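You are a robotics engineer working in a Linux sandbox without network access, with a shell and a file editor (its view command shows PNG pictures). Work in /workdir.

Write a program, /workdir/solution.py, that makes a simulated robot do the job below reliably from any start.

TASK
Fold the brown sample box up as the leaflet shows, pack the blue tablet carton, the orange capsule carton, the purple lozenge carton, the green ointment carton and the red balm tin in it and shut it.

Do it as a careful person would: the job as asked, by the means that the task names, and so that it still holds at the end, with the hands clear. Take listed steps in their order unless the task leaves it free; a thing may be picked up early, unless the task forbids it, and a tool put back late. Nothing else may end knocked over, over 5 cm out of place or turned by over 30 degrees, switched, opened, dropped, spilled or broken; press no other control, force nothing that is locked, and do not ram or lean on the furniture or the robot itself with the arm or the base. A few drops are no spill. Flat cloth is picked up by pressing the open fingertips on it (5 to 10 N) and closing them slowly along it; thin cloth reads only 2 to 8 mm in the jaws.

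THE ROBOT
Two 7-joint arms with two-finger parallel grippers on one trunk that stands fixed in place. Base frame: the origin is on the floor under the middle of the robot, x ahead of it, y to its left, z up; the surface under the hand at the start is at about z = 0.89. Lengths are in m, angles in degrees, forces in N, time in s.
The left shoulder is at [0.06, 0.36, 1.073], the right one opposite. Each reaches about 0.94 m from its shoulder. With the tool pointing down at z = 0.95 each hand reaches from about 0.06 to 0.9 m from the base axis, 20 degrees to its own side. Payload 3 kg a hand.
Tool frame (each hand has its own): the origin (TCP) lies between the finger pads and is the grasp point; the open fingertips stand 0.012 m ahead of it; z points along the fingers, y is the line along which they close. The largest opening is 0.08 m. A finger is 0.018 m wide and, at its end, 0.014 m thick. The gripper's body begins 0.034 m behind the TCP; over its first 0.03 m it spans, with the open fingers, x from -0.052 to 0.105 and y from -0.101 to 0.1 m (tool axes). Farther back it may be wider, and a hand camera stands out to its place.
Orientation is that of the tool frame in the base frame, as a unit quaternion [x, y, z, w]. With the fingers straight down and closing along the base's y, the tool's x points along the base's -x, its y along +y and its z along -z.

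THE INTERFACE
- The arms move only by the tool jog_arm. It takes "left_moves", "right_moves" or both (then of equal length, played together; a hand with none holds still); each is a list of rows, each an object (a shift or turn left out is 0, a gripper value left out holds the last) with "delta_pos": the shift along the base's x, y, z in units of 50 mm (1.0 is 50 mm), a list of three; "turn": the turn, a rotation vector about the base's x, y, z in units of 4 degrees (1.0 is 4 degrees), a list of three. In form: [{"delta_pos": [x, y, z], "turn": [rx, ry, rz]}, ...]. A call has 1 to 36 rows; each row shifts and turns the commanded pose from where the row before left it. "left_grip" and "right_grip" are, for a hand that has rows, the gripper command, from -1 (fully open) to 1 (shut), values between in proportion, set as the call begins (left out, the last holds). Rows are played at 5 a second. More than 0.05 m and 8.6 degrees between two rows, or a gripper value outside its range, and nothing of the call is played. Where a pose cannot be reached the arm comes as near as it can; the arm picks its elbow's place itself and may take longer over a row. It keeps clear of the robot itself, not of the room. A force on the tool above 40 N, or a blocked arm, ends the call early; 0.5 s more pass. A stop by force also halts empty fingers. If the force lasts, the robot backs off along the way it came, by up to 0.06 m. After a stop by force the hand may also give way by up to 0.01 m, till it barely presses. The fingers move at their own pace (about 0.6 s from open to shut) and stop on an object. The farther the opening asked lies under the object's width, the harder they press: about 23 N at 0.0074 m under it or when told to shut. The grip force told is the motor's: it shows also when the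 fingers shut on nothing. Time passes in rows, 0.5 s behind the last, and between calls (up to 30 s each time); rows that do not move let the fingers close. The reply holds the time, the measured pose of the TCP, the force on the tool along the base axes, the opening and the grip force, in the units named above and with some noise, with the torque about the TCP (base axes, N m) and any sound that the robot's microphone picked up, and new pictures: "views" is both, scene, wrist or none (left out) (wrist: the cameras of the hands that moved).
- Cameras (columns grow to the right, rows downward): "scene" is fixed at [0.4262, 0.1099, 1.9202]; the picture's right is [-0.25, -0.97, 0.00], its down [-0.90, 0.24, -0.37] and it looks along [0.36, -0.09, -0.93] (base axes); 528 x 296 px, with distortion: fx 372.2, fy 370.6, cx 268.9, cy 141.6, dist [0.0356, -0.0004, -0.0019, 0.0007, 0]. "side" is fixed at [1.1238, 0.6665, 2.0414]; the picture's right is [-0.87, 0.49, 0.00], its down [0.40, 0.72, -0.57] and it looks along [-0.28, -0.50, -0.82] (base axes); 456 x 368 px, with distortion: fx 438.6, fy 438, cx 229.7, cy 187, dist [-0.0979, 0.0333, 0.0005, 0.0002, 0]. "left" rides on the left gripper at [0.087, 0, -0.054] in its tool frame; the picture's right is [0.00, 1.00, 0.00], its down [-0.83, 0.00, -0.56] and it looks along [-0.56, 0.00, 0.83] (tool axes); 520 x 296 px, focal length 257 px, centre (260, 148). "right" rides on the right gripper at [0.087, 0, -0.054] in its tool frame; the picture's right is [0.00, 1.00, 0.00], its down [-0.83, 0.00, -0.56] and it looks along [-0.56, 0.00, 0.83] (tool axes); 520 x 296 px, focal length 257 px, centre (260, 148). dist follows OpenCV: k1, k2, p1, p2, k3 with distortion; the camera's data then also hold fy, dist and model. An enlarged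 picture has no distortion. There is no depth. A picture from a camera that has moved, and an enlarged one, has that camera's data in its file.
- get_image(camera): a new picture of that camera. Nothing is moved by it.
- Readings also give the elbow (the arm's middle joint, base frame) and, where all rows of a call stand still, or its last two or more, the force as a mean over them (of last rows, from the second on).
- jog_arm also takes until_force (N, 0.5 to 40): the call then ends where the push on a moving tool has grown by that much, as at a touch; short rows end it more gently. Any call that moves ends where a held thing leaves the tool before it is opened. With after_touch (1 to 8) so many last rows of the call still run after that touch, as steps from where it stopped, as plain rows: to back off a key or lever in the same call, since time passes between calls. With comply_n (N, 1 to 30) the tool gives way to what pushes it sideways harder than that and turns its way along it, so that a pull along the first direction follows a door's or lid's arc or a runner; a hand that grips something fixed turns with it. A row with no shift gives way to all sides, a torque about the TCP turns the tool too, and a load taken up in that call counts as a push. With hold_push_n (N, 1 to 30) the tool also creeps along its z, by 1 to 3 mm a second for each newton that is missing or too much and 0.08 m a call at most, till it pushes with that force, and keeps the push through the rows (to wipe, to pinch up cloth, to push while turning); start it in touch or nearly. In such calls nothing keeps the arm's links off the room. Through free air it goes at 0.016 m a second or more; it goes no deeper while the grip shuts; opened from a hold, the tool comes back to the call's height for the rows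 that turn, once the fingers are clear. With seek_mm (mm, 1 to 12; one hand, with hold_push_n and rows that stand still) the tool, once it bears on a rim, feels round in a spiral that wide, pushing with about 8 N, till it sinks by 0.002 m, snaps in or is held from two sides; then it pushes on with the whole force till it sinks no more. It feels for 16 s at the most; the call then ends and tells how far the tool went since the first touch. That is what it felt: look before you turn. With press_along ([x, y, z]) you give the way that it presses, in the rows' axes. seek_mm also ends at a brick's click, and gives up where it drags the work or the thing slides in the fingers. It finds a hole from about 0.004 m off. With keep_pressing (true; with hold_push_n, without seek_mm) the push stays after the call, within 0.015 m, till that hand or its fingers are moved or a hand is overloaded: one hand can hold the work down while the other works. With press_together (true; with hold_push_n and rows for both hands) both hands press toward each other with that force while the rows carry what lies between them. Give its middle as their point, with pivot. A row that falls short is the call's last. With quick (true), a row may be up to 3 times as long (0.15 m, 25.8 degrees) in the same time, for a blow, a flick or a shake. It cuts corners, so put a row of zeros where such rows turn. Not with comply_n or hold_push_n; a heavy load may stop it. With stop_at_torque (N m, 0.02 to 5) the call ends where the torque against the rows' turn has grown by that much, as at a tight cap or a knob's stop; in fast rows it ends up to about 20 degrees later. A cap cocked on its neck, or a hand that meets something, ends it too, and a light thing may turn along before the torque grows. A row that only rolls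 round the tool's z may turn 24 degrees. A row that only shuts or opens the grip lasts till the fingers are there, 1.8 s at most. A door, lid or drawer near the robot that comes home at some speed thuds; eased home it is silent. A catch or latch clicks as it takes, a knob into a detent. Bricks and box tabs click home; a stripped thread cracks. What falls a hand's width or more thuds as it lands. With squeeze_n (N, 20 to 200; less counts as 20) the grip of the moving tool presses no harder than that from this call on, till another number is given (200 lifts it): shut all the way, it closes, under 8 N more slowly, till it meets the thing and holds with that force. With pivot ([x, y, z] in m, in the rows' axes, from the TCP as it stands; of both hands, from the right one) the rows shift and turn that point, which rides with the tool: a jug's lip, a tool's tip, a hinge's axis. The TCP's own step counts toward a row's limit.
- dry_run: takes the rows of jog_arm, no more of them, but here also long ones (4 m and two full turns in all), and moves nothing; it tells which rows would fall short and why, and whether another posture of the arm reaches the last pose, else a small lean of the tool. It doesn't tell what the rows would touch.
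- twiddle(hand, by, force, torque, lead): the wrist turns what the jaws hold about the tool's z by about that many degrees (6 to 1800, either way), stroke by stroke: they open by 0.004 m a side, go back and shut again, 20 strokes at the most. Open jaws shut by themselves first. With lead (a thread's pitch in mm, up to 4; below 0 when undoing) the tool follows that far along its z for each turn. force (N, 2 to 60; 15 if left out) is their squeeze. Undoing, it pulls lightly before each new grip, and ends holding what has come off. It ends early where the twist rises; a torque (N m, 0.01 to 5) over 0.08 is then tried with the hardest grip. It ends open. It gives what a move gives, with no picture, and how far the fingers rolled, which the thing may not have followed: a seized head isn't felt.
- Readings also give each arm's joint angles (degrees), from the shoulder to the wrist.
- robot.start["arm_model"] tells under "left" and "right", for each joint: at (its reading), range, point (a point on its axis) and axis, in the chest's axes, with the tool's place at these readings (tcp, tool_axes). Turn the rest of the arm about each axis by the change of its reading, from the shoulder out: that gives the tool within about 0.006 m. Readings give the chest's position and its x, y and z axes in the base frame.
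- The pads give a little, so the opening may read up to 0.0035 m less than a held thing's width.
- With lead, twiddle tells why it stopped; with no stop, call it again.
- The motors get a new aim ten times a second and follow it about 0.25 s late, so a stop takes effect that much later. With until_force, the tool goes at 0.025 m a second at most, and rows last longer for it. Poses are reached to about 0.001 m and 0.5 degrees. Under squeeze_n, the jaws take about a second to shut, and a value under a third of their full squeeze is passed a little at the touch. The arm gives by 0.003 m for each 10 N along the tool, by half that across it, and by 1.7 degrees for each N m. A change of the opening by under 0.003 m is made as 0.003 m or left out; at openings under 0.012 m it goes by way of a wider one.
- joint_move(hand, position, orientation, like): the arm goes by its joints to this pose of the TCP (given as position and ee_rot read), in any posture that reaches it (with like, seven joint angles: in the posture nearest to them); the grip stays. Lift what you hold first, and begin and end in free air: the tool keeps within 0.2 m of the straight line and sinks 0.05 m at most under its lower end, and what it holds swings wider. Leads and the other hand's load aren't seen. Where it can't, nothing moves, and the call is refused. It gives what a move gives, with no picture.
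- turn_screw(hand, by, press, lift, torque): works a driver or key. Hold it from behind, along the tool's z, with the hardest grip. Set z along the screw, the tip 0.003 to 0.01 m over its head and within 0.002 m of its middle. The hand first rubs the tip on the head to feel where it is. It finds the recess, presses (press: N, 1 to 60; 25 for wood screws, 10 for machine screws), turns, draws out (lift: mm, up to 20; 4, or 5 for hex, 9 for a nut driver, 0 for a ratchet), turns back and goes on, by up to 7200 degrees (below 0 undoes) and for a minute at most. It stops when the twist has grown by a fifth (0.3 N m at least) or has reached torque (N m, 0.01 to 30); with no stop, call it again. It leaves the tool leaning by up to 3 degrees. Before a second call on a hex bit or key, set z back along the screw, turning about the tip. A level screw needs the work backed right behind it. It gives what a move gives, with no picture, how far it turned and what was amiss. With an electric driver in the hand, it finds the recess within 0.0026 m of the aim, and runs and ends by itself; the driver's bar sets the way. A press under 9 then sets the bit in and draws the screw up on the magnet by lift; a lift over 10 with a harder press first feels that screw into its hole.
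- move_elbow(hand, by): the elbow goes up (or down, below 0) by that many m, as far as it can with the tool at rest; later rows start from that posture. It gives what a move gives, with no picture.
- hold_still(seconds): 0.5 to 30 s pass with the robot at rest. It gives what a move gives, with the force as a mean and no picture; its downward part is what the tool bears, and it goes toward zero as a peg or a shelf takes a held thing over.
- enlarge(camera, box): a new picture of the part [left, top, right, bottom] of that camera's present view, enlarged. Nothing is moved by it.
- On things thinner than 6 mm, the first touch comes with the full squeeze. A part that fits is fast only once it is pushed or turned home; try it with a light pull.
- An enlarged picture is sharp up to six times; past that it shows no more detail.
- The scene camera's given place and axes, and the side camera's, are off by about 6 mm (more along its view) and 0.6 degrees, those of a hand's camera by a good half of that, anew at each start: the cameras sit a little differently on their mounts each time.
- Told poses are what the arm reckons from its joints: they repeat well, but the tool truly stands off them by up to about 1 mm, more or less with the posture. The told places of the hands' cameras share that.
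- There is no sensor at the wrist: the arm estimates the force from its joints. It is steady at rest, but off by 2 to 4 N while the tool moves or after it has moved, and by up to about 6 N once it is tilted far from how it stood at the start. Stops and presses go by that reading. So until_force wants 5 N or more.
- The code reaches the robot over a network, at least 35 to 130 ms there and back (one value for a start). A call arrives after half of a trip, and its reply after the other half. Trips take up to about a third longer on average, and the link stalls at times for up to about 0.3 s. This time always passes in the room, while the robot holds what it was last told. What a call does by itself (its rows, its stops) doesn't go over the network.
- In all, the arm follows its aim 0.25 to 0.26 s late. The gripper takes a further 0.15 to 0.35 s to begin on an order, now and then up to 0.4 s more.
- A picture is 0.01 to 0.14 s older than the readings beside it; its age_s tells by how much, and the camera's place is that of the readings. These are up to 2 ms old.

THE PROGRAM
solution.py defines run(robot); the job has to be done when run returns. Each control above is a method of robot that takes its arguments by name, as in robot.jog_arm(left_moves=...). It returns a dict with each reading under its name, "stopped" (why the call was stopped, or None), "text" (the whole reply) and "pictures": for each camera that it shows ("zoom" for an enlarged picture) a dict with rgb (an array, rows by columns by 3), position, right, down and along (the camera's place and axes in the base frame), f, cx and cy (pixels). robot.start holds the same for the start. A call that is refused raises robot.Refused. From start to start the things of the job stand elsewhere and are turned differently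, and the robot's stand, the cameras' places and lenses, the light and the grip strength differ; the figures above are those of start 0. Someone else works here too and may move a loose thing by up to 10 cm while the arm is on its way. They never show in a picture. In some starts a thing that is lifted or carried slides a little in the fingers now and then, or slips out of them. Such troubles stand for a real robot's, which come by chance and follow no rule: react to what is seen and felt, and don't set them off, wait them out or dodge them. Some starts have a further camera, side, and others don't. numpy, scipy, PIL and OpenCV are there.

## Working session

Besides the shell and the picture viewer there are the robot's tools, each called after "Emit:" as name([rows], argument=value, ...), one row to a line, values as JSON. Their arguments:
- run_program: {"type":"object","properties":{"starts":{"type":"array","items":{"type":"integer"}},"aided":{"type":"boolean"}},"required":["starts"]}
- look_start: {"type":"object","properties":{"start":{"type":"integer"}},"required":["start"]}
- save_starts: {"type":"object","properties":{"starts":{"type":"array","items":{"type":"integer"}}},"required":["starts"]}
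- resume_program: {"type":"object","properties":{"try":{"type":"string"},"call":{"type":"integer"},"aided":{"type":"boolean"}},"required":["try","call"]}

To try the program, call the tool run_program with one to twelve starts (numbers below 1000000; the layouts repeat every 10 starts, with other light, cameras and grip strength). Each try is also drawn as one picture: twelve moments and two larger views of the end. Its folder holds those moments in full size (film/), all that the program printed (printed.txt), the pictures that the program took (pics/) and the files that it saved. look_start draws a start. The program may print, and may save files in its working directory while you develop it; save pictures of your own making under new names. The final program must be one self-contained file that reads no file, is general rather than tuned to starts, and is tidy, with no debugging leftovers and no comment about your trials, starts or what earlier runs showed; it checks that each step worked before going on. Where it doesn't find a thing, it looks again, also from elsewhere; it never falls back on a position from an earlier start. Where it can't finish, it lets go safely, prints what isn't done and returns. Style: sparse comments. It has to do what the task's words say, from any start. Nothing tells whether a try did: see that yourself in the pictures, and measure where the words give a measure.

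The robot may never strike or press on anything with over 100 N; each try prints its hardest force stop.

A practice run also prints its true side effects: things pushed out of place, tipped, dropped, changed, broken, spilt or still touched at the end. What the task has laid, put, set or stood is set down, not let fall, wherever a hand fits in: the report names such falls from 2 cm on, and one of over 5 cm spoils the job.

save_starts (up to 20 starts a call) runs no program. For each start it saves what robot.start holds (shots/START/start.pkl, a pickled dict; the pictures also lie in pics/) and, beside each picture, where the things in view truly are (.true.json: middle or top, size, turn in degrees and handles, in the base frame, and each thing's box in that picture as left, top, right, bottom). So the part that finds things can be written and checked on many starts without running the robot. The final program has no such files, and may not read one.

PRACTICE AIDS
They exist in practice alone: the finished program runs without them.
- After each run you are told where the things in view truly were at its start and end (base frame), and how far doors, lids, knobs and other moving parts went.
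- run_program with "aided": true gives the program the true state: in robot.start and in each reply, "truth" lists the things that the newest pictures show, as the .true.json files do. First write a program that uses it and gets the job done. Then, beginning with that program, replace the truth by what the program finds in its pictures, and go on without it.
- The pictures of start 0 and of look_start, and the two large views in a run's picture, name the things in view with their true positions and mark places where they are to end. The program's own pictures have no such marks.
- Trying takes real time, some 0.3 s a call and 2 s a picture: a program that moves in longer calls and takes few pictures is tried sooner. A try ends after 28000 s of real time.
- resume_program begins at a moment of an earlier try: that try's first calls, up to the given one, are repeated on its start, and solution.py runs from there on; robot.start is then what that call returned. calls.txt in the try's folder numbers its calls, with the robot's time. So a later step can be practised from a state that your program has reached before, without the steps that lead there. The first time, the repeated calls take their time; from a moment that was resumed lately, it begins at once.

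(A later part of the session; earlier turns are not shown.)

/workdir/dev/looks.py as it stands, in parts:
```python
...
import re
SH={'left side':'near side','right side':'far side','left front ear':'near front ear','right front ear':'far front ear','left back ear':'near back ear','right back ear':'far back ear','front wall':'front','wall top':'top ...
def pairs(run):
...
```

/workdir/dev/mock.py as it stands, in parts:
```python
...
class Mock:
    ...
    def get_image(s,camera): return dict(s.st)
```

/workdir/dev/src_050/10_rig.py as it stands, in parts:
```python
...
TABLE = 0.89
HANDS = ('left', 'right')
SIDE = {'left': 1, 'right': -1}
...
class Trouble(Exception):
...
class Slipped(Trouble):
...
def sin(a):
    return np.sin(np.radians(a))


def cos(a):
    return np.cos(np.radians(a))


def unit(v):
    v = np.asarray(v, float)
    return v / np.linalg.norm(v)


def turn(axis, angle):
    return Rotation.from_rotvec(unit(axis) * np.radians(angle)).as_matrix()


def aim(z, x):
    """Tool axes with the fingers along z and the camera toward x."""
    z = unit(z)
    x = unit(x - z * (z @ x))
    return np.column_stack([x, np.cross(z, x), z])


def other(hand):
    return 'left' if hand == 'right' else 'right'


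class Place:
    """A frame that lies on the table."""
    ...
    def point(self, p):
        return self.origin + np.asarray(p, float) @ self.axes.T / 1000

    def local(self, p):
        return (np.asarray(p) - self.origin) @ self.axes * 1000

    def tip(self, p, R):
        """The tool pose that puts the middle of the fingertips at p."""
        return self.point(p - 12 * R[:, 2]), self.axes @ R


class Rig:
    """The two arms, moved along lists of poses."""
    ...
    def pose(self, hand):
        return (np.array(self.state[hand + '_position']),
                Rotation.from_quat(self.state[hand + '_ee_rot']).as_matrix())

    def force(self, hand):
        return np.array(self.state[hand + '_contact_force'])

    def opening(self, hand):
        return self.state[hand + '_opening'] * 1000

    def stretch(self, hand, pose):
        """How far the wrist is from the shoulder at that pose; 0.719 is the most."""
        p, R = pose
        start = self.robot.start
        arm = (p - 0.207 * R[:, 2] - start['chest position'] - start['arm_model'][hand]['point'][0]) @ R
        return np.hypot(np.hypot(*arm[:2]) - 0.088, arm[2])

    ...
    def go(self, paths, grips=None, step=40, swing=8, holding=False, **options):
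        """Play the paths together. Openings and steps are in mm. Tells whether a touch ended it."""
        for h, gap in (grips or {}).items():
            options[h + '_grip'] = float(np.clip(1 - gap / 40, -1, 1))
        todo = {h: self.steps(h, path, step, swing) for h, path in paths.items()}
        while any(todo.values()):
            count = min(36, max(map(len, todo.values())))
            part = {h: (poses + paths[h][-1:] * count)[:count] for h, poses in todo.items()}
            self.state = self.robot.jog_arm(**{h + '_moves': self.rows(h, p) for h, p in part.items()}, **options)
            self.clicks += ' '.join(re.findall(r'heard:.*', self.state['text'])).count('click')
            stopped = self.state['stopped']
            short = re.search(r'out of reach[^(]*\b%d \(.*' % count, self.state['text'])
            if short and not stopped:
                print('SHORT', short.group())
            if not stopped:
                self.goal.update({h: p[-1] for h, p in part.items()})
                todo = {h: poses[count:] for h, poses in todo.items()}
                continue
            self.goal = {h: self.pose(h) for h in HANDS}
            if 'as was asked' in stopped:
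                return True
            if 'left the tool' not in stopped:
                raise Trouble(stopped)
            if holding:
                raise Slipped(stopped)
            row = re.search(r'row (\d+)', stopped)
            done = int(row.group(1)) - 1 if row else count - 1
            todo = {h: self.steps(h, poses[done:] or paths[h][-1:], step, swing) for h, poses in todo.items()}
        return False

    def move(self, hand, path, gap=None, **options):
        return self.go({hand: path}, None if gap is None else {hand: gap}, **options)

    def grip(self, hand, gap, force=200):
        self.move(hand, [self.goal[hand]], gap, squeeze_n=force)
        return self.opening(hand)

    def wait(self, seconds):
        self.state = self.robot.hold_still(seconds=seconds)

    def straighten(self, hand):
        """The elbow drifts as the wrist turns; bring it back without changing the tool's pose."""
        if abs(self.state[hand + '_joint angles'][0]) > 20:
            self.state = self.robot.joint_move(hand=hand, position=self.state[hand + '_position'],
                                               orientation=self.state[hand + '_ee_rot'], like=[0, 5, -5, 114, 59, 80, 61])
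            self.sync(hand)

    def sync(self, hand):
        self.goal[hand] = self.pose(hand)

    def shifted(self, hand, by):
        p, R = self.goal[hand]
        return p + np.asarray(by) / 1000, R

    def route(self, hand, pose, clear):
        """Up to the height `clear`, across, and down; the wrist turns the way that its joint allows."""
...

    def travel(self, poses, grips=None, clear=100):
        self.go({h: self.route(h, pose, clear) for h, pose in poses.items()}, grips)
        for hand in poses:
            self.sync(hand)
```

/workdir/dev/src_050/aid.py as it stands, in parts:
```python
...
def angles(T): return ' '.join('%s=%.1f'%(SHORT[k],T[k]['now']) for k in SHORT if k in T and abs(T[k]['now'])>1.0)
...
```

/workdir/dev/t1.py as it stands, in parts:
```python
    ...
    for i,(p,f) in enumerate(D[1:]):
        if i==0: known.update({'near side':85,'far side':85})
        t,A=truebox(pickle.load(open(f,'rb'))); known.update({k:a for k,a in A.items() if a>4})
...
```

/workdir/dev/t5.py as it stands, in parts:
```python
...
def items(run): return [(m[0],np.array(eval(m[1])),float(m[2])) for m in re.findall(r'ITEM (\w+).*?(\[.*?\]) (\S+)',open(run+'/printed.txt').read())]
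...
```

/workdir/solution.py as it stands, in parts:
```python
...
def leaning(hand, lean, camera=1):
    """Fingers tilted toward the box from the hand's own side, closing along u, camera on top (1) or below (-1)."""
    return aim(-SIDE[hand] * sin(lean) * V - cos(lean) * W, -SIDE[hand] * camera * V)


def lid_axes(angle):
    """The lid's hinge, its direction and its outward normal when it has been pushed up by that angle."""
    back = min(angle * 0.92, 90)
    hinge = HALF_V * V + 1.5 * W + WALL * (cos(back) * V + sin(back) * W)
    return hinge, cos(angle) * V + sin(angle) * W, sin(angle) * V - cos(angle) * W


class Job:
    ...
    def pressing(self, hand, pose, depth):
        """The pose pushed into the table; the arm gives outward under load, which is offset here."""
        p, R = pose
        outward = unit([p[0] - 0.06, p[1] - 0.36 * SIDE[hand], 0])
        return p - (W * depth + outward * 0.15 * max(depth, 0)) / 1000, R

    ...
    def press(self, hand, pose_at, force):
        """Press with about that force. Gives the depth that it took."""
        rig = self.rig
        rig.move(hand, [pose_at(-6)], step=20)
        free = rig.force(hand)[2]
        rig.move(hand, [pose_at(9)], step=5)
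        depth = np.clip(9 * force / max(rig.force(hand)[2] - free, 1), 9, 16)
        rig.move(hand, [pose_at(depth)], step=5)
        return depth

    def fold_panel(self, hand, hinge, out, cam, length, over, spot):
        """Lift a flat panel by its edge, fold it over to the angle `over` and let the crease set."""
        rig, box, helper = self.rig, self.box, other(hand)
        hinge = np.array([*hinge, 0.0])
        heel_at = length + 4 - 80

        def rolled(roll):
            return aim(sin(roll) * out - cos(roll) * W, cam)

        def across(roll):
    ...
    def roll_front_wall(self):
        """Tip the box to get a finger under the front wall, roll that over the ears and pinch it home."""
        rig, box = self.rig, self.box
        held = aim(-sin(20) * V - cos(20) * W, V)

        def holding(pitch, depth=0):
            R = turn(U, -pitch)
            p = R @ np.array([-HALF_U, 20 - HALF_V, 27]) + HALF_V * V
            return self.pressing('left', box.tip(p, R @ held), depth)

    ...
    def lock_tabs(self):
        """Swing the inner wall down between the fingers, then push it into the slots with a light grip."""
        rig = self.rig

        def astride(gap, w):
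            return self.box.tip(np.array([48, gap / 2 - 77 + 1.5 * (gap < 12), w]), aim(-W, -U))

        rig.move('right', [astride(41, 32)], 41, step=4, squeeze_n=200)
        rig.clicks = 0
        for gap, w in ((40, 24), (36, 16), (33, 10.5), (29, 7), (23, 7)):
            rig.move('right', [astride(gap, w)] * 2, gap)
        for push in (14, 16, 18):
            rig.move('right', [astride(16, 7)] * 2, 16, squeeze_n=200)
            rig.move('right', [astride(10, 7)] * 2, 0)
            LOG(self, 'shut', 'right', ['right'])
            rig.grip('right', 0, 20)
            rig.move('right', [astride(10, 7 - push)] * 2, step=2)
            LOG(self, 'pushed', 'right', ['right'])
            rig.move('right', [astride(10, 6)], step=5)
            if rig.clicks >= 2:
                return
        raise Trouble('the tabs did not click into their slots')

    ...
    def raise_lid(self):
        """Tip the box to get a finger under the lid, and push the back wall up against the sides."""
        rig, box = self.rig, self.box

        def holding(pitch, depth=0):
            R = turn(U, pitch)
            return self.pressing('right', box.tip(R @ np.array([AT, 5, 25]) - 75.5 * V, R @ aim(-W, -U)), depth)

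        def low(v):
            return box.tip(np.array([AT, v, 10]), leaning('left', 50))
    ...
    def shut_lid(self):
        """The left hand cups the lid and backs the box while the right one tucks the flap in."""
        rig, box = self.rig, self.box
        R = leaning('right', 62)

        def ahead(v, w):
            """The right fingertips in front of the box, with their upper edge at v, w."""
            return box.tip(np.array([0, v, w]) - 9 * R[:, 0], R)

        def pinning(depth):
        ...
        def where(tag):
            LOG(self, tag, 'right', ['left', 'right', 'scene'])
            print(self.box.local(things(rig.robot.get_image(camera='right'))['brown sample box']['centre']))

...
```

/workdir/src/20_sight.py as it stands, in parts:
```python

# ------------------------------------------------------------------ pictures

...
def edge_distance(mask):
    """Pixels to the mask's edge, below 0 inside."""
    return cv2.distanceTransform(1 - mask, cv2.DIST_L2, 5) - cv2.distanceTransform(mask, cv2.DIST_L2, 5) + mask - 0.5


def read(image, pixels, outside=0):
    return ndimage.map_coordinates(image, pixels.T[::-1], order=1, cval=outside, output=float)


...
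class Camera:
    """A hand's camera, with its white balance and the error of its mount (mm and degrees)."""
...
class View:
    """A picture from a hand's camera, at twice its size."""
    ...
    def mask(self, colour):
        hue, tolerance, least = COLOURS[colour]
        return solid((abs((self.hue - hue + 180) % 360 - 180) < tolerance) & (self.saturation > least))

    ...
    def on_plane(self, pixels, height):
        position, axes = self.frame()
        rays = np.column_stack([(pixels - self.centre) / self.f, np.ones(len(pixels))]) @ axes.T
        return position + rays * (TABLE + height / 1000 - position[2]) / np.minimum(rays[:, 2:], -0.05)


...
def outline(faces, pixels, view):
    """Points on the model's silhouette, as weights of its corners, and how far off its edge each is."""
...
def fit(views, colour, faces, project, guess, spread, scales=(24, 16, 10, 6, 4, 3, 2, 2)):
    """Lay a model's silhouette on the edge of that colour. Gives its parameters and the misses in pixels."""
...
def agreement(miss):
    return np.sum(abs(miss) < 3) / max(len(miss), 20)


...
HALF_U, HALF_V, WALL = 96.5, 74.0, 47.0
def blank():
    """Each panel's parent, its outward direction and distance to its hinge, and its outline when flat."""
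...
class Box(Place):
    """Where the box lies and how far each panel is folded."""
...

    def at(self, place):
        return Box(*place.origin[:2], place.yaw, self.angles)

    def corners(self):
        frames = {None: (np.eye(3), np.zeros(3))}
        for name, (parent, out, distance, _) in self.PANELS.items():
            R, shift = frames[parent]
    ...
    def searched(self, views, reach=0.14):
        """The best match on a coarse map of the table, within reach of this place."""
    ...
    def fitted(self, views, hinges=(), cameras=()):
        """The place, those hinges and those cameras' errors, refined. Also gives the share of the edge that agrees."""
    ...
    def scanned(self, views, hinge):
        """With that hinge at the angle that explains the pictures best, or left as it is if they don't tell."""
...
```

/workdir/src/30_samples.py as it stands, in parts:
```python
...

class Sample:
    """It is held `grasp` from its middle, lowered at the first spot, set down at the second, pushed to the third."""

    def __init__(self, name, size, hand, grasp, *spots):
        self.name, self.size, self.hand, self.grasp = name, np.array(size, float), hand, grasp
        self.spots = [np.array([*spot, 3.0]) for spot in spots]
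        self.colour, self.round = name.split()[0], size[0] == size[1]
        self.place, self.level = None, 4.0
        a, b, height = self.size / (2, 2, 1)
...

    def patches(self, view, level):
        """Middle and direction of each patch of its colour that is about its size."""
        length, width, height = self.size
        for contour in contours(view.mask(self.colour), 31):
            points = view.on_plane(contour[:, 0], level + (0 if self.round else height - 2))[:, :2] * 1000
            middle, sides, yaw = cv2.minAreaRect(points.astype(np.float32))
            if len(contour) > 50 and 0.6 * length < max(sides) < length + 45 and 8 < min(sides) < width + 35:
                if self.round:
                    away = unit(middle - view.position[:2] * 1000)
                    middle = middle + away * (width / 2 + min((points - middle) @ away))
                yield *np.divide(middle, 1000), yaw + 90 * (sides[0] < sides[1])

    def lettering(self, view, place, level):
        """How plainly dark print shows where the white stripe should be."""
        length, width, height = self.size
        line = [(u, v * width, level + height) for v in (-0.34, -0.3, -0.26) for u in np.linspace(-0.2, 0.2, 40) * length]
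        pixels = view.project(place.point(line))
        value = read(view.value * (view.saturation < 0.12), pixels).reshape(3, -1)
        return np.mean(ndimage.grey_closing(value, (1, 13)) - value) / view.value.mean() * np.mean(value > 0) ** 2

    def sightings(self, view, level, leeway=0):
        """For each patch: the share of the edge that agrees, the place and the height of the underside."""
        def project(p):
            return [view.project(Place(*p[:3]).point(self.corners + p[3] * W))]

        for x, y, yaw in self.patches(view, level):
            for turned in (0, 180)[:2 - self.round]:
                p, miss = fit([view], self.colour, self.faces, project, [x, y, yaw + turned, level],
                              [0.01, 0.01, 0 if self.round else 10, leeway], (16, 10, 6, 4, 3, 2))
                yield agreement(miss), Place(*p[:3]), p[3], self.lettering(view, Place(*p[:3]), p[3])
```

```bash
cd /workdir && python3 - <<'E'
s=open('src/10_rig.py').read()
s=s.replace("""            short = re.search(r'out of reach[^(]*\\b%d \\(.*' % count, self.state['text'])
            if short and not stopped:
                print('SHORT', short.group())
            if not stopped:
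                self.goal.update({h: p[-1] for h, p in part.items()})
                todo = {h: poses[count:] for h, poses in todo.items()}
                continue
""","""            if not stopped:
                self.goal.update({h: p[-1] for h, p in part.items()})
                todo = {h: poses[count:] for h, poses in todo.items()}
                continue
""")
s=s.replace("""    def travel(self, poses, grips=None, clear=100):
        self.go({h: self.route(h, pose, clear) for h, pose in poses.items()}, grips)
        for hand in poses:
            self.sync(hand)""","""    def travel(self, poses, grips=None, clear=100):
        \"\"\"Through free air. Tells whether the hands got there.\"\"\"
        self.go({h: self.route(h, pose, clear) for h, pose in poses.items()}, grips)
        self.sync(*poses)
        return all(np.linalg.norm(self.goal[h][0] - p) < 0.006 for h, (p, _) in poses.items())
""")
s=s.replace("""    def sync(self, hand):
        self.goal[hand] = self.pose(hand)
""","""    def sync(self, *hands):
        self.goal.update({h: self.pose(h) for h in hands})
""")
s=s.replace("""    def tip(self, p, R):""","""    def near(self, place, distance, angle):
        return np.linalg.norm(place.origin - self.origin) * 1000 < distance and abs(place.yaw - self.yaw) < angle

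    def tip(self, p, R):""")
open('src/10_rig.py','w').write(s)
E
grep -n "sync\|self.goal = " src/10_rig.py; sed -n 1,30p dev/posture.py
```

```text
84:        self.goal = {h: self.pose(h) for h in HANDS}
134:            self.goal = {h: self.pose(h) for h in HANDS}
161:            self.sync(hand)
163:    def sync(self, *hands):
194:        self.sync(*poses)
import sys; sys.path.insert(0,'dev'); from mock import *; from kin import *
exec(''.join(open(f'src/{f}.py').read() for f in('10_rig','50_fold','60_pack')))
np.set_printoptions(suppress=True,precision=3,linewidth=200)
LOG=lambda *a,**k:None
print0=print
r=Mock(); j=Packing(r); j.box=Place(0.67,-0.01,0); j.locate=lambda:setattr(j,'box',WORK if j.rig.goal['right'][0][2]>1.1 else j.box)
things=lambda r:{'brown sample box':{'centre':[0,0,0]}}
look=lambda:j.rig.travel({h:(j.box.point(np.array([0,62+SIDE[h]*260,230])),leaning(h,58)) for h in HANDS},clear=230)
P={'blue':(0.614,-0.298,-106,4),'oran':(0.686,-0.318,-106,4),'purp':(0.74,0.52,0,0),'gree':(0.74,0.43,0,0),'red ':(0.758,-0.338,-90,4)}
def find(it): p=P[it.name[:4]]; it.place=Place(*p[:3]); it.level=p[3]
j.find=find
def lock(): pass
j.lock_tabs=lock
def stage(name,f,box=None):
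    global print
    if box: j.box=box
    look(); r.trace=[]; print=lambda *a,**k:None; f(); print=print0
    out={}
    for h in HANDS:
        q=np.array([0,5,-5,114,59,80,61.]); Q=[];E=[]
        for hh,p,R,o in r.trace:
            if hh==h: q,e=ik(h,p,R,q); Q.append(q);E.append(e)
        if Q: Q=np.array(Q); out[h]=Q; print('%-8s %-5s'%(name,h),Q.min(0).round(0),Q.max(0).round(0),'err %.1f'%(max(E)*1000))
    return out
if __name__=='__main__':
    stage('sides',j.fold_sides); stage('earsL',lambda:j.fold_ears('left',144),WORK); stage('earsR',lambda:j.fold_ears('right',144))
    stage('front',j.roll_front_wall); stage('seat',j.seat_tabs); stage('flap',j.crease_flap,PACKING); stage('wing-',lambda:j.crease_wing(-1)); stage('wing+',lambda:j.crease_wing(1))
    stage('raise',j.raise_lid)
    for it in samples(): stage(it.name[:6],lambda:j.pack(it),WORK)
    stage('shut',j.shut_lid)
```

```bash
cd /workdir && sed -i 's/^            self.goal = {h: self.pose(h) for h in HANDS}$/            self.sync(*HANDS)/' src/10_rig.py && python3 - <<'E'
s=open('src/20_sight.py').read()
s+='''
    def overhang(self, view):
        """For points along the expected silhouette, how many mm of card lie beyond them."""
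        corners = self.corners()
        pixels = view.project(corners)
        weights, _ = outline(self.FACES, pixels, view)
        depth = (weights @ corners - view.position) @ view.axes[:, 2]
        return -read(edge_distance(view.mask('brown')), weights @ pixels) * depth * 1000 / view.f
'''
s=s.replace("""    def at(self, place):
        return Box(*place.origin[:2], place.yaw, self.angles)
""","""    def at(self, place):
        return Box(*place.origin[:2], place.yaw, self.angles)

    def holds(self, place):
        return all(abs(self.local(place.origin)[:2]) < (HALF_U, HALF_V))
""")
open('src/20_sight.py','w').write(s)

s=open('src/30_samples.py').read()
s=s.replace('"""For each patch: the share of the edge that agrees, the place and the height of the underside."""','"""A score, near 1 at best, and a place for each way that it might lie."""')
a=s.index("    def sightings(")
s=s[:a]+'''    def sightings(self, view):
        """A score, about 1 at best, and a place for each way that it might lie."""
        def project(p):
            return [view.project(Place(*p).point(self.corners + self.level * W))]

        handy = 30 if self.hand == 'left' else -90
        for x, y, yaw in self.patches(view):
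            if self.round:
                p, miss = fit([view], self.colour, self.faces, project, [x, y, handy], [0.01, 0.01, 0], SMALL)
                yield 0.3 + agreement(miss / 2), Place(*p)
                continue
            for turned in (yaw, yaw + 180):
                p, miss = fit([view], self.colour, self.faces, project, [x, y, turned], [0.01, 0.01, 10], SMALL)
                yield (agreement(miss) + 2 * min(self.lettering(view, Place(*p)), 0.1) - 0.1,
                       Place(*p[:2], (p[2] - handy + 90) % 180 + handy - 90))


def samples():
    return [Sample('blue tablet carton', (72, 42, 19), 'right', 0, (-36, 22), (-42, 29), (-62, 29)),
            Sample('orange capsule carton', (72, 42, 19), 'right', 0, (36, 22), (42, 29), (62, 29)),
            Sample('purple lozenge carton', (66, 38, 18), 'left', 22, (6, 1), (20, 1), (20, 32)),
            Sample('green ointment carton', (95, 27, 20), 'left', 30, (-20, 8), (-22, 8), (-22, 8)),
            Sample('red balm tin', (47, 47, 19), 'right', 0, (38, -36), (38, -33), (38, -33))]
'''
s=s.replace("def patches(self, view, level):","def patches(self, view):").replace("view.on_plane(contour[:, 0], level +","view.on_plane(contour[:, 0], self.level +")
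s=s.replace("def lettering(self, view, place, level):","def lettering(self, view, place):").replace("(u, v * width, level + height)","(u, v * width, self.level + height)")
s=s.replace("class Sample:","SMALL = 16, 10, 6, 4, 3, 2\n\n\nclass Sample:")
open('src/30_samples.py','w').write(s)
E
cat > src/40_look.py <<'E'


# ------------------------------------------------------------------ looking

TRIES = 4
SEARCH = {'left': [(0.93, 0.22), (0.75, 0.48), (0.78, 0.2), (0.8, 0.0), (0.93, 0.4)],
          'right': [(0.73, -0.32), (0.66, -0.3), (0.7, -0.05), (0.85, -0.25), (0.72, -0.5)]}


def leaning(hand, lean, camera=1):
    """Fingers tilted toward the box from the hand's own side, closing along u, camera on top (1) or below (-1)."""
    return aim(-SIDE[hand] * sin(lean) * V - cos(lean) * W, -SIDE[hand] * camera * V)


class Looking:
    """Keeps track of the box and the samples with the hands' cameras."""

    def __init__(self, robot):
        self.rig = Rig(robot)
        self.cameras = {hand: Camera() for hand in HANDS}
        self.box = Box(0.68, 0, 0)
        self.views = []

    def view(self, hand):
        return View(self.cameras[hand], self.rig.robot.get_image(camera=hand)['pictures'][hand], self.rig.opening(hand))

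    def views_from(self, poses, clear=None):
        self.rig.travel(poses, dict.fromkeys(poses, 80), clear or self.clearance())
        return [self.view(hand) for hand in poses]

    def clearance(self):
        """A height at which the hands pass over the box."""
        return (self.box.corners()[:, 2].max() - TABLE) * 1000 + 55

    def settle(self, box, hinges):
        folded = [name for name, angle in box.angles.items() if angle > 0 or name in hinges]
        for _ in range(2 if hinges else 1):
            for hinge in hinges:
                box = box.scanned(self.views, hinge)
            box, agreed = box.fitted(self.views, folded)
        return agreed, box

    def look(self, *hinges, clear=None):
        """Find the box from both its ends, and how far those hinges are folded."""
        for shift in (0 * U, 0 * U, 40 * U + 70 * V, -20 * U - 70 * V):
            before = self.box
            self.views = self.views_from({h: (np.minimum(before.point(shift + [0, 62 + 260 * SIDE[h], 230]), [0.74, 1, 2]),
                                              leaning(h, 58)) for h in HANDS}, clear or max(self.clearance(), 200))
            agreed, box = self.settle(before, hinges)
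            if agreed < 0.85:
                agreed, box = max((agreed, box), self.settle(before.searched(self.views).fitted(self.views)[0], hinges),
                                  key=lambda found: found[0])
            if agreed > 0.55:
                self.box = box
            if agreed > 0.7 and box.near(before, 60, 25):
                for hand in HANDS:
                    self.rig.straighten(hand)
                return
        raise Trouble('the box is not to be seen in any shape that I know')

    def calibrate(self):
        """Work out how the cameras sit on their mounts, from four pictures of the flat blank."""
        for _ in range(TRIES):
            try:
                self.look()
            except Trouble:
                pass
            views = self.views + self.views_from({h: (np.minimum(self.box.point([-20, 62 + 170 * SIDE[h], 170]), [0.7, 1, 2]),
                                                      aim(-W, -U)) for h in HANDS}, 170)
            self.box, agreed = self.box.fitted(views, cameras=list(self.cameras.values()))
            if agreed > 0.8:
                return
            for camera in self.cameras.values():
                camera.error = np.zeros(6)
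        raise Trouble('the flat box is not to be seen')

    def confirm(self, *hands):
        beyond = np.concatenate([self.box.overhang(self.view(hand)) for hand in hands])
        if len(beyond) > 20 and (np.mean(beyond > 7) > 0.25 or np.mean(abs(beyond) < 7) < 0.15):
            raise Trouble('the box is not where it was')

    def approach(self, poses, grips, clear=100):
        if not self.rig.travel(poses, grips, clear):
            raise Trouble('the box is out of reach')
        self.confirm(*poses)

    def sight(self, item, views, where=lambda place: True):
        """Tells whether the sample shows in those views, and notes its place."""
        score, place = max((found for view in views for found in item.sightings(view) if where(found[1])),
                           key=lambda found: found[0], default=(0, None))
        if score < 0.5:
            return False
        level = 3 if self.box.holds(place) else 2 if item.place and not place.near(item.place, 25, 360) else item.level
        item.place, item.level = place, level
        return True

    def find(self, item):
        for x, y in ([item.place.origin[:2]] if item.place else []) + SEARCH[item.hand]:
            pose = np.array([np.clip(x - 0.14, 0.45, 0.78), y, TABLE + 0.235]), aim(sin(10) * U - cos(10) * W, -U)
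            views = self.views_from({item.hand: pose}, 235)
            if self.sight(item, views, lambda place: place.origin[0] < (0.9 if item.hand == 'right' else 1.08)):
                return views
        raise Trouble(f'the {item.name} is not to be seen')

    def back_off(self):
        """Open what is pinched and draw both hands back the way that their fingers point."""
        rig = self.rig
        for hand in HANDS:
            for _ in range(3):
                try:
                    if rig.opening(hand) > 1.5:
                        rig.move(hand, [rig.shifted(hand, 2 * W)] * 4, rig.opening(hand) + 10)
                    if rig.goal[hand][0][2] < TABLE + 0.2:
                        rig.move(hand, [rig.shifted(hand, 4 * W - 10 * rig.goal[hand][1][:, 2]),
                                        rig.shifted(hand, 15 * W - 70 * rig.goal[hand][1][:, 2])], step=10)
                    break
                except Trouble:
                    continue

    def repeat(self, step, done, *hinges):
        """Do the step and look, until it has worked."""
        for _ in range(TRIES):
            if done():
                return
            try:
                step()
            except Trouble as trouble:
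                print('Trying again:', trouble)
                self.back_off()
            self.look(*hinges)
        if not done():
            raise Trouble(f'it did not work in {TRIES} tries')
E
cat > src/50_fold.py <<'E'


# ------------------------------------------------------------------ folding

WORK = Place(0.62, 0.04, 0)
LID_WORK = Place(0.625, -0.08, 0)


def lid_axes(angle):
    """The lid's hinge, its direction and its outward normal when it has been pushed up by that angle."""
    back = min(angle * 0.92, 90)
    hinge = HALF_V * V + 1.5 * W + WALL * (cos(back) * V + sin(back) * W)
    return hinge, cos(angle) * V + sin(angle) * W, sin(angle) * V - cos(angle) * W


class Folding(Looking):
    def pressing(self, hand, pose, depth):
        """The pose pushed into the table; the arm gives outward under load, which is offset here."""
        p, R = pose
        outward = unit([p[0] - 0.06, p[1] - 0.36 * SIDE[hand], 0])
        return p - (W * depth + outward * 0.15 * max(depth, 0)) / 1000, R

    def press(self, hand, pose_at, force):
        """Press with about that force. Gives the depth that it took."""
        rig = self.rig
        rig.move(hand, [pose_at(-6)], step=20)
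        free = rig.force(hand)[2]
        rig.move(hand, [pose_at(9)], step=5)
        depth = np.clip(9 * force / max(rig.force(hand)[2] - free, 1), 9, 16)
        rig.move(hand, [pose_at(depth)], step=5)
        return depth

    def hold(self, spot, hand, pose, gap):
        """Bring the hand to its pose and pin the card down with the other one's fingertips."""
        helper, (u, v, R) = other(hand), spot

        def pinning(depth):
            return self.pressing(helper, self.box.tip(np.array([u, v, 2 + 9 * abs(R[2, 0])]), R), depth)

        self.approach({hand: pose, helper: pinning(-40)}, {hand: gap, helper: 0})
        self.press(helper, pinning, 25)

    def let_go(self, hand):
        self.rig.move(hand, [self.rig.shifted(hand, 12 * W)], step=8)
        self.rig.move(hand, [self.rig.shifted(hand, 25 * W - 60 * self.rig.goal[hand][1][:, 2])])

    def pinch(self, hand, thickness):
        if abs(self.rig.grip(hand, 0) - thickness) > 0.4 * thickness + 0.6:
            raise Trouble('the wall is not between the fingers')

    def release(self, hand):
        self.rig.grip(hand, 30)
        self.rig.move(hand, [self.rig.shifted(hand, 60 * W)], step=20)

    def slide(self, place):
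        """Slide the box there by a wall that stands."""
        if self.box.angles['front'] > 80:
            held, thickness = (np.array([0, -70.5, 25]), aim(-W, -U)), 9.3
        else:
            held, thickness = (np.array([-HALF_U, -10, 25]), aim(-W, -V)), 2.7
        self.approach({'right': self.box.tip(held[0] + 45 * W, held[1])}, {'right': 38}, self.clearance())
        self.rig.move('right', [self.box.tip(*held)], step=20)
        self.pinch('right', thickness)
        self.rig.move('right', [place.tip(*held)], step=11, swing=2)
        self.box = self.box.at(place)
        self.release('right')

    def bring(self, place):
        self.repeat(lambda: self.slide(place), lambda: self.box.near(place, 25, 8))

    def fold_panel(self, name, hand, at, camera, over, spot):
        """Lift a flat panel by its edge, fold it over to the angle `over` and let the crease set."""
        rig, box = self.rig, self.box
        _, out, distance, _ = box.PANELS[name]
        length = WALL if 'side' in name else 40
        hinge = out * distance + at * abs(np.cross(out, W))
        heel_at = length + 4 - 80

        def rolled(roll):
            return aim(sin(roll) * out - cos(roll) * W, camera)

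        def across(roll):
            return cos(roll) * out + sin(roll) * W

        def heel(roll, gap, depth):
            mid = hinge + out * heel_at + W * (3 + max(0, 12 * sin(roll))) + across(roll) * gap / 2
            return self.pressing(hand, box.tip(mid, rolled(roll + 0.5 * (depth > 5))), depth)

        def toe(s, w, roll=-3):
            return box.tip(hinge + out * s + W * w - across(roll) * 40, rolled(roll))

        def face(angle, r):
            return np.array([r * cos(angle) + 1.5 * sin(angle), 1.5 + r * sin(angle) - 1.5 * cos(angle)])

        def span(angle):
            roll = 0
            for _ in range(12):
                d = face(angle, length) - [heel_at, 3 + max(0, 12 * sin(roll))]
                roll = np.degrees(np.arctan2(d[1], d[0])) - 0.25
            return roll, np.linalg.norm(d)

        passes = (7, 4.2, 37), (15, 10, 82)
        if box.angles[name] > 15:
            self.hold(spot, hand, toe(length + 7, length + 12), 80)
            passes = passes[1:]
        else:
            # One finger presses inside the crease, the other grips the cut edge, and the hand rolls.
            self.hold(spot, hand, heel(-1.8, 80, -30), 80)
            press = self.press(hand, lambda depth: heel(-1.8, 80, depth), 21)
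            rig.move(hand, [heel(-1.8, 74, press)], 62, squeeze_n=20)
            gap = rig.grip(hand, 62, 20) + 1
            error = (box.local(rig.pose(hand)[0]) - hinge) @ out + gap / 2 - length
            if gap < 64.5 or abs(error) > 6:
                raise Trouble(f'the edge of the {name} is not where it was seen')
            felt = hinge + out * error
            hinge, heel_at = hinge + out * (heel_at + 37 + gap / 2 - length), length - gap
            roll, gap = span(25)
            rig.move(hand, [heel(*span(a), press) for a in range(5, 26, 5)], gap - 7)
            rig.move(hand, [heel(roll, gap, 4), heel(roll, gap, -4)], step=6)
            rig.move(hand, [heel(roll, 76, -4)] * 2, 80)
            hinge = felt
            rig.sync(hand)
        # The edge now stands clear of the table, and the pad carries it on round.
        for start, below, stop in passes:
            rig.move(hand, [toe(length + 7, 14), toe(length + 6, face(start, length)[1] - below)], step=12)
            rig.move(hand, [toe(*face(a, length) - [3, below]) for a in np.arange(start, stop + 1, 5)], step=5)
        rig.move(hand, [toe(*face(a, length - 12)) for a in np.linspace(90, over, 10)], step=5)
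        rig.wait(10)
        rig.move(hand, [toe(*face(a, length - 12)) for a in np.linspace(over, 80, 6)]
                 + [toe(length / 2, length - 10), toe(length / 2, length + 25)], step=15)
        box.angles[name] = 0.61 * over - 6
        self.let_go(other(hand))

    def crease(self, name, least, *how):
        self.repeat(lambda: self.fold_panel(name, *how), lambda: self.box.angles[name] > least, name)

    def fold_sides(self):
        self.crease('near side', 70, 'right', 30, -V, 148, (25, 108, leaning('left', 25, -1)))
        self.bring(WORK)
        self.crease('far side', 70, 'left', -30, V, 148, (-25, -108, leaning('right', 25, -1)))

    def turn_ears(self, hand, ears):
        rig, box, end = self.rig, self.box, SIDE[hand]

        def swung(ear, angle, w=22):
            side = -1 if 'near' in ear else 1
            along = cos(angle) * end * V - sin(angle) * side * U
            return box.tip(np.array([side * HALF_U, end * 70.5, w]) + 41 * along, aim(-W, along))

        ears = [ear for ear in ears if box.angles[ear] < 75]
        self.hold((0, -end * 163 + 11, leaning(other(hand), 45)), hand, swung(ears[0], 0, 80), 44)
        for ear in ears:
            start = np.clip(box.angles[ear], 0, 50)
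            rig.travel({hand: swung(ear, start)}, {hand: 44 if start < 5 else 60}, clear=80)
            self.pinch(hand, 2.7)
            box.angles[ear] = max(start, 25)
            rig.move(hand, [swung(ear, a) for a in np.linspace(start, 144, 20)[1:]])
            rig.wait(10)
            if rig.opening(hand) < 1.2:
                raise Trouble(f'the {ear} slipped out')
            rig.move(hand, [swung(ear, a) for a in np.linspace(144, 85, 9)[1:]])
            rig.grip(hand, 20)
            box.angles[ear] = 85
            rig.move(hand, [rig.shifted(hand, 55 * W)], step=20)
        self.let_go(other(hand))

    def fold_ears(self):
        for hand, end in (('left', 'back'), ('right', 'front')):
            ears = f'near {end} ear', f'far {end} ear'
            self.bring(WORK)
            self.repeat(lambda: self.turn_ears(hand, ears), lambda: min(self.box.angles[ear] for ear in ears) > 75, *ears)

    def roll_front_wall(self):
        """Tip the box to get a finger under the front wall, roll that over the ears and pinch it home."""
        rig, box = self.rig, self.box
        held = aim(-sin(20) * V - cos(20) * W, V)

        def holding(pitch, depth=0):
            R = turn(U, -pitch)
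            p = R @ np.array([-HALF_U, 20 - HALF_V, 27]) + HALF_V * V
            return self.pressing('left', box.tip(p, R @ held), depth)

        def low(v):
            return box.tip(np.array([-77, v, 9]), leaning('right', 50))

        def outside(u, wall, top, inner, r):
            p, angle = np.array([u, -HALF_V, 1.5]), 0
            for bend, length in ((wall, WALL), (top, 7), (inner, r)):
                angle += bend
                p = p + length * (sin(angle) * W - cos(angle) * V)
            return p, -sin(angle) * V - cos(angle) * W

        def pushing(angle, off=0):
            past = max(angle - 90, 0)
            p, back = outside(-77, angle - past, 0.75 * past, 0.25 * past, 33)
            R = leaning('right', 50)
            return box.tip(p + back * (1.5 + off + 9 * abs(back @ R[:, 0])), R)

        def astride(inner_pad):
            return box.tip(np.asarray(inner_pad) - 23 * V, aim(-W, -U))

        def nudging(wall, top, inner, off=0):
            p, back = outside(48, wall, top, inner, 38)
            return astride(p + back * (1.5 + off) - 14 * V)

        self.approach({'left': holding(0, -42), 'right': low(-200)}, {'left': 36, 'right': 0}, clear=80)
        rig.move('left', [holding(0)], step=20)
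        self.pinch('left', 2.7)
        rig.move('left', [holding(a) for a in (3, 6, 9)])
        rig.move('right', [low(-164)], step=10)
        rig.go({'left': [holding(a) for a in (6, 3, 0)], 'right': [pushing(a) for a in (13, 17, 22)]})
        rig.move('left', [holding(0, 8)], step=4)
        rig.move('right', [pushing(a) for a in range(25, 201, 5)])
        rig.wait(6)
        rig.move('right', [pushing(a) for a in np.linspace(200, 80, 9)[1:]] + [pushing(80, 35)])
        box.angles.update(front=50, top=54, inner=5)

        rig.travel({'right': nudging(45, 45, 8, 12)}, {'right': 46}, clear=120)
        rig.move('right', [nudging(a, 50, 8) for a in range(45, 91, 5)], step=6)
        rig.move('right', [nudging(90, 65, 10), astride([48, -41, 52])], step=4)
        box.angles.update(front=51, top=56, inner=52)
        self.lock_tabs()
        box.angles.update(front=90, top=90, inner=90)
        rig.move('left', [holding(0)], step=4)
        rig.go({h: [rig.goal[h]] for h in HANDS}, dict.fromkeys(HANDS, 30), squeeze_n=200)
        rig.go({h: [rig.shifted(h, 70 * W)] for h in HANDS}, step=20)

    def lock_tabs(self):
        """Swing the inner wall down between the fingers, then push it into the slots with a light grip."""
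        rig = self.rig

        def astride(gap, w):
            return self.box.tip(np.array([48, gap / 2 - 77 + 1.5 * (gap < 12), w]), aim(-W, -U))

        rig.move('right', [astride(41, 32)], 41, step=4, squeeze_n=200)
        rig.clicks = 0
        for gap, w in ((40, 24), (36, 16), (33, 10.5), (29, 7), (23, 7)):
            rig.move('right', [astride(gap, w)] * 2, gap)
        for push in (14, 16, 18):
            rig.move('right', [astride(16, 7)] * 2, 16, squeeze_n=200)
            rig.move('right', [astride(10, 7)] * 2, 0)
            rig.grip('right', 0, 20)
            rig.move('right', [astride(10, 7 - push)] * 2, step=2)
            rig.move('right', [astride(10, 6)], step=5)
            if rig.clicks >= 2:
                return
        raise Trouble('the tabs did not click into their slots')

    def seat_front_wall(self):
        def above(depth):
            return self.pressing('right', self.box.tip(np.array([0, -64, 50]), aim(-W, -V)), depth)

        self.approach({'right': above(-20)}, {'right': 70}, clear=80)
        self.rig.move('right', [above(-4), above(15)], step=4)
        self.rig.wait(1)
        self.rig.move('right', [above(-5), above(-40)], step=10)
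        self.slide(LID_WORK)

    def fold_front_wall(self):
        self.bring(WORK)
        self.repeat(self.roll_front_wall, lambda: self.box.angles['front'] > 80, 'front')
        self.repeat(self.seat_front_wall, lambda: self.box.near(LID_WORK, 25, 8))

    def crease_lid(self):
        self.crease('flap', 40, 'left', 45, U, 100, (-60, 225, aim(U - W, U)))
        for name, u in (('near wing', 25), ('far wing', -25)):
            self.bring(LID_WORK)
            self.crease(name, 84, 'left', 223, V, 157, (u, 140, leaning('right', 25, -1)))

    def push_lid_up(self):
        """Tip the box to get a finger under the lid, and push the back wall up against the sides."""
        rig, box, u, R = self.rig, self.box, -45, leaning('left', 50)

        def holding(pitch, depth=0):
            Q = turn(U, pitch)
            return self.pressing('right', box.tip(Q @ np.array([u, 5, 25]) - 75.5 * V, Q @ aim(-W, -U)), depth)

        def low(v):
            return box.tip(np.array([u, v, 10]), R)

        def behind(angle, s):
            hinge, along, out = lid_axes(angle)
            if angle < 40:
                return box.tip(u * U + hinge + 138 * along + 1.5 * out - 9 * R[:, 0] + (138 - s) * R[:, 2], R)
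            return box.tip(u * U + hinge + s * along + out * (1.5 + 9 * abs(out @ R[:, 0])), R)

        self.approach({'right': holding(0, -45), 'left': low(305)}, {'right': 36, 'left': 0}, self.clearance())
        rig.move('right', [holding(0)], step=20)
        self.pinch('right', 9.3)
        rig.move('right', [holding(a) for a in (2, 4, 6)])
        rig.move('left', [low(254)], step=10)
        rig.go({'right': [holding(a) for a in (4, 2, 0)], 'left': [behind(a, 132) for a in (9, 11, 13)]})
        rig.move('right', [holding(0, 6)], step=3)
        rig.move('left', [behind(a, np.interp(a, (13, 45), (132, 115))) for a in range(16, 101, 3)])
        rig.wait(7)
        rig.move('left', [behind(a, 115) for a in range(96, 39, -4)])
        box.angles.update(back=40, lid=9)
        rig.move('left', [rig.shifted('left', 70 * V)])
        rig.travel({'left': (np.array([0.55, 0.4, 1.12]), leaning('left', 30))}, clear=130)
        rig.move('right', [holding(0)], step=3)
        rig.move('right', [WORK.tip(np.array([u, -70.5, 25]), aim(-W, -U))], step=10, swing=2)
        self.box = box.at(WORK)
        self.release('right')

    def raise_lid(self):
        self.bring(LID_WORK)
        self.repeat(self.push_lid_up, lambda: self.box.angles['back'] + self.box.angles['lid'] > 42, 'back', 'lid')

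    def tuck_lid_in(self):
        """The left hand cups the lid and backs the box while the right one tucks the flap in."""
        rig, box, R = self.rig, self.box, leaning('right', 62)

        def ahead(v, w):
            """The right fingertips in front of the box, with their upper edge at v, w."""
            return box.tip(np.array([0, v, w]) - 9 * R[:, 0], R)

        def pinning(depth):
            return self.pressing('right', ahead(-70.5 + 18 * cos(62), 50 + 18 * sin(62)), depth)

        def cupping(angle, back=0):
            tilt = np.interp(angle, (60, 155, 165, 180), (52, 27, 27, 17))
            forward = sin(tilt) * W - cos(tilt) * V
            hinge, along, out = lid_axes(angle)
            p = hinge + np.interp(angle, (70, 145), (115, 70)) * along
            p = p + out * (1.5 + 7 * abs(out @ forward)) - 43 * forward
            heel = (p - 36 * forward) @ V - HALF_V - 1.5
            p = p - along * np.interp(angle, (145, 155), (0, heel)) / min(along @ V, -0.5)
            return box.tip(p + back * V, aim(-sin(tilt) * V - cos(tilt) * W, -U))

        def tucking(lid, flap, give):
            hinge, along, _ = lid_axes(lid)
            _, down, out = lid_axes(lid + flap)
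            p = hinge + (138 - give) * along + 1.5 * out
            p = p + 40 * down + 11 * R[:, 0] if lid + flap < 242 else p + 29 * down
            return ahead(*p[1:])

        self.approach({'right': ahead(-110, 90), 'left': cupping(52, back=45)}, {'right': 50, 'left': 72}, clear=130)
        rig.move('right', [pinning(-20)], step=20)
        self.press('right', pinning, 15)
        rig.move('left', [cupping(a) for a in range(51, 151, 3)], step=12)
        box.angles.update(back=60, lid=35)
        rig.wait(5)
        rig.move('right', [pinning(-6)], step=4)
        rig.move('right', [ahead(-110, 78), tucking(156, 53, -20)], step=12)
        rig.move('left', [cupping(a) for a in range(152, 159, 2)])
        for flap, give in ((53, 0), (55, 4), (65, 5), (75, 5), (85, 5), (95, 5), (105, 5), (110, 5)):
            rig.move('right', [tucking(156.5, flap, give)], step=3)
        rig.go({'left': [cupping(a) for a in (160, 162, 164)],
                'right': [tucking(157.5, 110, 5), tucking(158.5, 109, 5), tucking(159.5, 108, 5)]})
        for a in (167, 170, 173):
            rig.move('left', [cupping(a)], step=2)
        for _ in range(3):
            rig.move('right', [rig.shifted('right', -5 * V)], step=2)
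        rig.move('right', [ahead(-130, 80)], step=8)
        rig.move('left', [cupping(a) for a in (177, 180)], step=3)
        rig.wait(10)
        box.angles.update(back=88, lid=92, flap=88)
        rig.grip('left', 80)
        self.let_go('left')

    def shut_lid(self):
        self.bring(WORK)
        self.repeat(self.tuck_lid_in, lambda: self.box.angles['back'] + self.box.angles['lid'] > 174, 'back', 'lid', 'flap')
E
cat > src/60_pack.py <<'E'


# ------------------------------------------------------------------ packing

STAGES = Place(0.74, 0.52, 0), Place(0.74, 0.43, 0)
CARRY = 56


class Packing(Folding):
    def __init__(self, robot):
        super().__init__(robot)
        self.samples = samples()

    def grasp_pose(self, item, place, level, lean=0):
        z = sin(lean) * U - cos(lean) * W
        return place.tip(np.array([-item.grasp, 0, level + item.bite + 8 * sin(lean)]), aim(z, U))

    def least_lean(self, item):
        item.bite = 6 + item.level
        for lean in (0, 15, 20, 25, 30, 35, 40, 45, 50, 55):
            if self.rig.stretch(item.hand, self.grasp_pose(item, item.place, item.level, lean)) < 0.712:
                return lean
        raise Trouble(f'the {item.name} is out of reach')

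    def take(self, item):
        """Hover, look, grip and lift. Gives the lean of the hand."""
        rig, hand, width = self.rig, item.hand, item.size[1]
        clear = self.clearance() if hand == 'left' else 130
        for _ in range(TRIES):
            before, lean = item.place, self.least_lean(item)
            p, R = self.grasp_pose(item, before, item.level, lean)
            rig.travel({hand: (p - 0.07 * R[:, 2], R)}, {hand: width + 16}, max(clear, 110))
            if not self.sight(item, [self.view(hand)], lambda place: place.near(before, 130, 360)):
                self.find(item)
            elif item.place.near(before, 15, 10):
                break
        else:
            raise Trouble(f'the {item.name} is not where it seems to be')
        lean = self.least_lean(item)
        p, R = self.grasp_pose(item, item.place, item.level, lean)
        rig.move(hand, [(p - 0.07 * R[:, 2], R), (p - 0.025 * R[:, 2], R)], step=20)
        rig.move(hand, [(p, R)], step=5, until_force=8)
        if rig.pose(hand)[0][2] > p[2] + 0.005 or not -4 < rig.grip(hand, 0, 25) - width < 1.5:
            raise Trouble(f'the {item.name} is not between the fingers')
        rig.move(hand, [rig.shifted(hand, 25 * W - 15 * sin(lean) * item.place.axes[:, 0])], step=10, holding=True)
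        return lean

    def carry(self, item, place, level, lean=0, clear=CARRY + 3):
        rig = self.rig
        path = rig.route(item.hand, self.grasp_pose(item, place, level, lean), clear + item.bite + 12)
        try:
            rig.move(item.hand, path, step=25, holding=True)
        finally:
            p, R = rig.pose(item.hand)
            item.place = Place(*(p + item.grasp * R[:, 0] / 1000)[:2], place.yaw)
        if rig.opening(item.hand) < item.size[1] - 6:
            raise Slipped(f'the {item.name} slipped out')

    def set_down(self, item, place, level, lean=0):
        rig, hand = self.rig, item.hand
        rig.move(hand, [self.grasp_pose(item, place, level - 6, lean)], step=2, until_force=5, holding=True)
        rig.grip(hand, item.size[1] + 5)
        item.place, item.level = place, level
        rig.move(hand, [rig.shifted(hand, 28 * W)], step=10)

    def bring_near(self, item, stage):
        """What only a leaning hand can reach is first moved to where an upright one can take it."""
        lean = self.take(item)
        self.carry(item, stage, 5, lean, 25)
        self.set_down(item, stage, 0, lean)

    def lay_out(self):
        self.calibrate()
        views = []
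        for item in sorted(self.samples, key=lambda item: item.hand, reverse=True):
            if not self.sight(item, views, lambda place: place.origin[1] * SIDE[item.hand] > 0):
                views = self.find(item)
        for item, stage in zip([item for item in self.samples if item.hand == 'left'], STAGES):
            for _ in range(TRIES):
                if not self.least_lean(item):
                    break
                try:
                    self.bring_near(item, stage)
                except Trouble as trouble:
                    print('Trying again:', trouble)
                    self.back_off()
                    self.find(item)
            else:
                raise Trouble(f'the {item.name} could not be brought near')
        self.look()

    def put_in(self, item):
        rig, hand, box = self.rig, item.hand, self.box
        self.take(item)
        home, level = item.place, item.level
        lowered, laid = (Place(*box.point(spot)[:2], box.yaw + 90 * SIDE[hand]) for spot in item.spots[:2])
        # The left hand goes round the far side of the lid.
        way = [Place(*box.point([u + item.grasp, v, 0])[:2], box.yaw) for u, v in ((170, 300), (170, 70), (153, -5))
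               if hand == 'left' and not box.holds(home) and v < box.local(home.origin)[1] + 60]
        for place in way + [lowered]:
            self.carry(item, place, CARRY + 3)
        try:
            self.confirm(hand)
            touched = rig.move(hand, [self.grasp_pose(item, place, 7) for place in (lowered, laid)],
                               step=5, until_force=7, holding=True)
            if touched and rig.pose(hand)[0][2] > self.grasp_pose(item, laid, 14)[0][2]:
                raise Trouble(f'something is in the way of the {item.name}')
        except Slipped:
            raise
        except Trouble:
            for place in way[::-1] + [home]:
                self.carry(item, place, CARRY + 3)
            rig.move(hand, [self.grasp_pose(item, home, level + 12)], step=10, holding=True)
            self.set_down(item, home, level)
            raise
        self.set_down(item, laid, 3)

    def push(self, item, start, end):
        rig, hand, box = self.rig, item.hand, self.box
        way = unit(end - start)
        reach = (item.size[1] / 2 + 12) * abs(way[0]) + (item.size[0] / 2 + 9) * abs(way[1])
        R = aim(-W, SIDE[hand] * V)
        behind = start - (reach + 7) * way
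        rig.move(hand, [box.tip(behind + 35 * W, R)] * 3, 0)
        rig.move(hand, [box.tip(behind + 6 * W, R), box.tip(end - reach * way + 6 * W, R),
                        box.tip(end - (reach + 5) * way + 6 * W, R)], step=4, until_force=7)
        rig.move(hand, [rig.shifted(hand, 28 * W)], step=10)

    def stow(self, item):
        self.put_in(item)
        if any(item.spots[1] != item.spots[2]):
            self.push(item, *item.spots[1:])
        item.place = Place(*self.box.point(item.spots[2])[:2], item.place.yaw)
        self.rig.move(item.hand, [self.rig.shifted(item.hand, 70 * W)], step=20)

    def stowed(self, item):
        return (self.sight(item, self.views[1:], self.box.holds)
                and all(abs(self.box.local(item.place.origin) - item.spots[2])[:2] < 8))

    def pack(self):
        for item in self.samples:
            self.bring(WORK)
            self.repeat(lambda: self.stow(item), lambda: self.stowed(item))
E
cat > src/70_run.py <<'E'


def run(robot):
    job = Packing(robot)
    steps = [('finding the things', job.lay_out), ('the side walls', job.fold_sides), ('the ears', job.fold_ears),
             ('the front wall', job.fold_front_wall), ("the lid's flap and wings", job.crease_lid),
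             ('the back wall', job.raise_lid), ('packing', job.pack), ('shutting the lid', job.shut_lid)]
    for i, (_, step) in enumerate(steps):
        try:
            step()
        except (Trouble, robot.Refused) as trouble:
            job.back_off()
            print(f'Stopped: {trouble}. Not done: ' + ', '.join(name for name, _ in steps[i:]) + '.')
            return
    print('The box is folded, packed and shut.')
E
```

```text
(no output)
```

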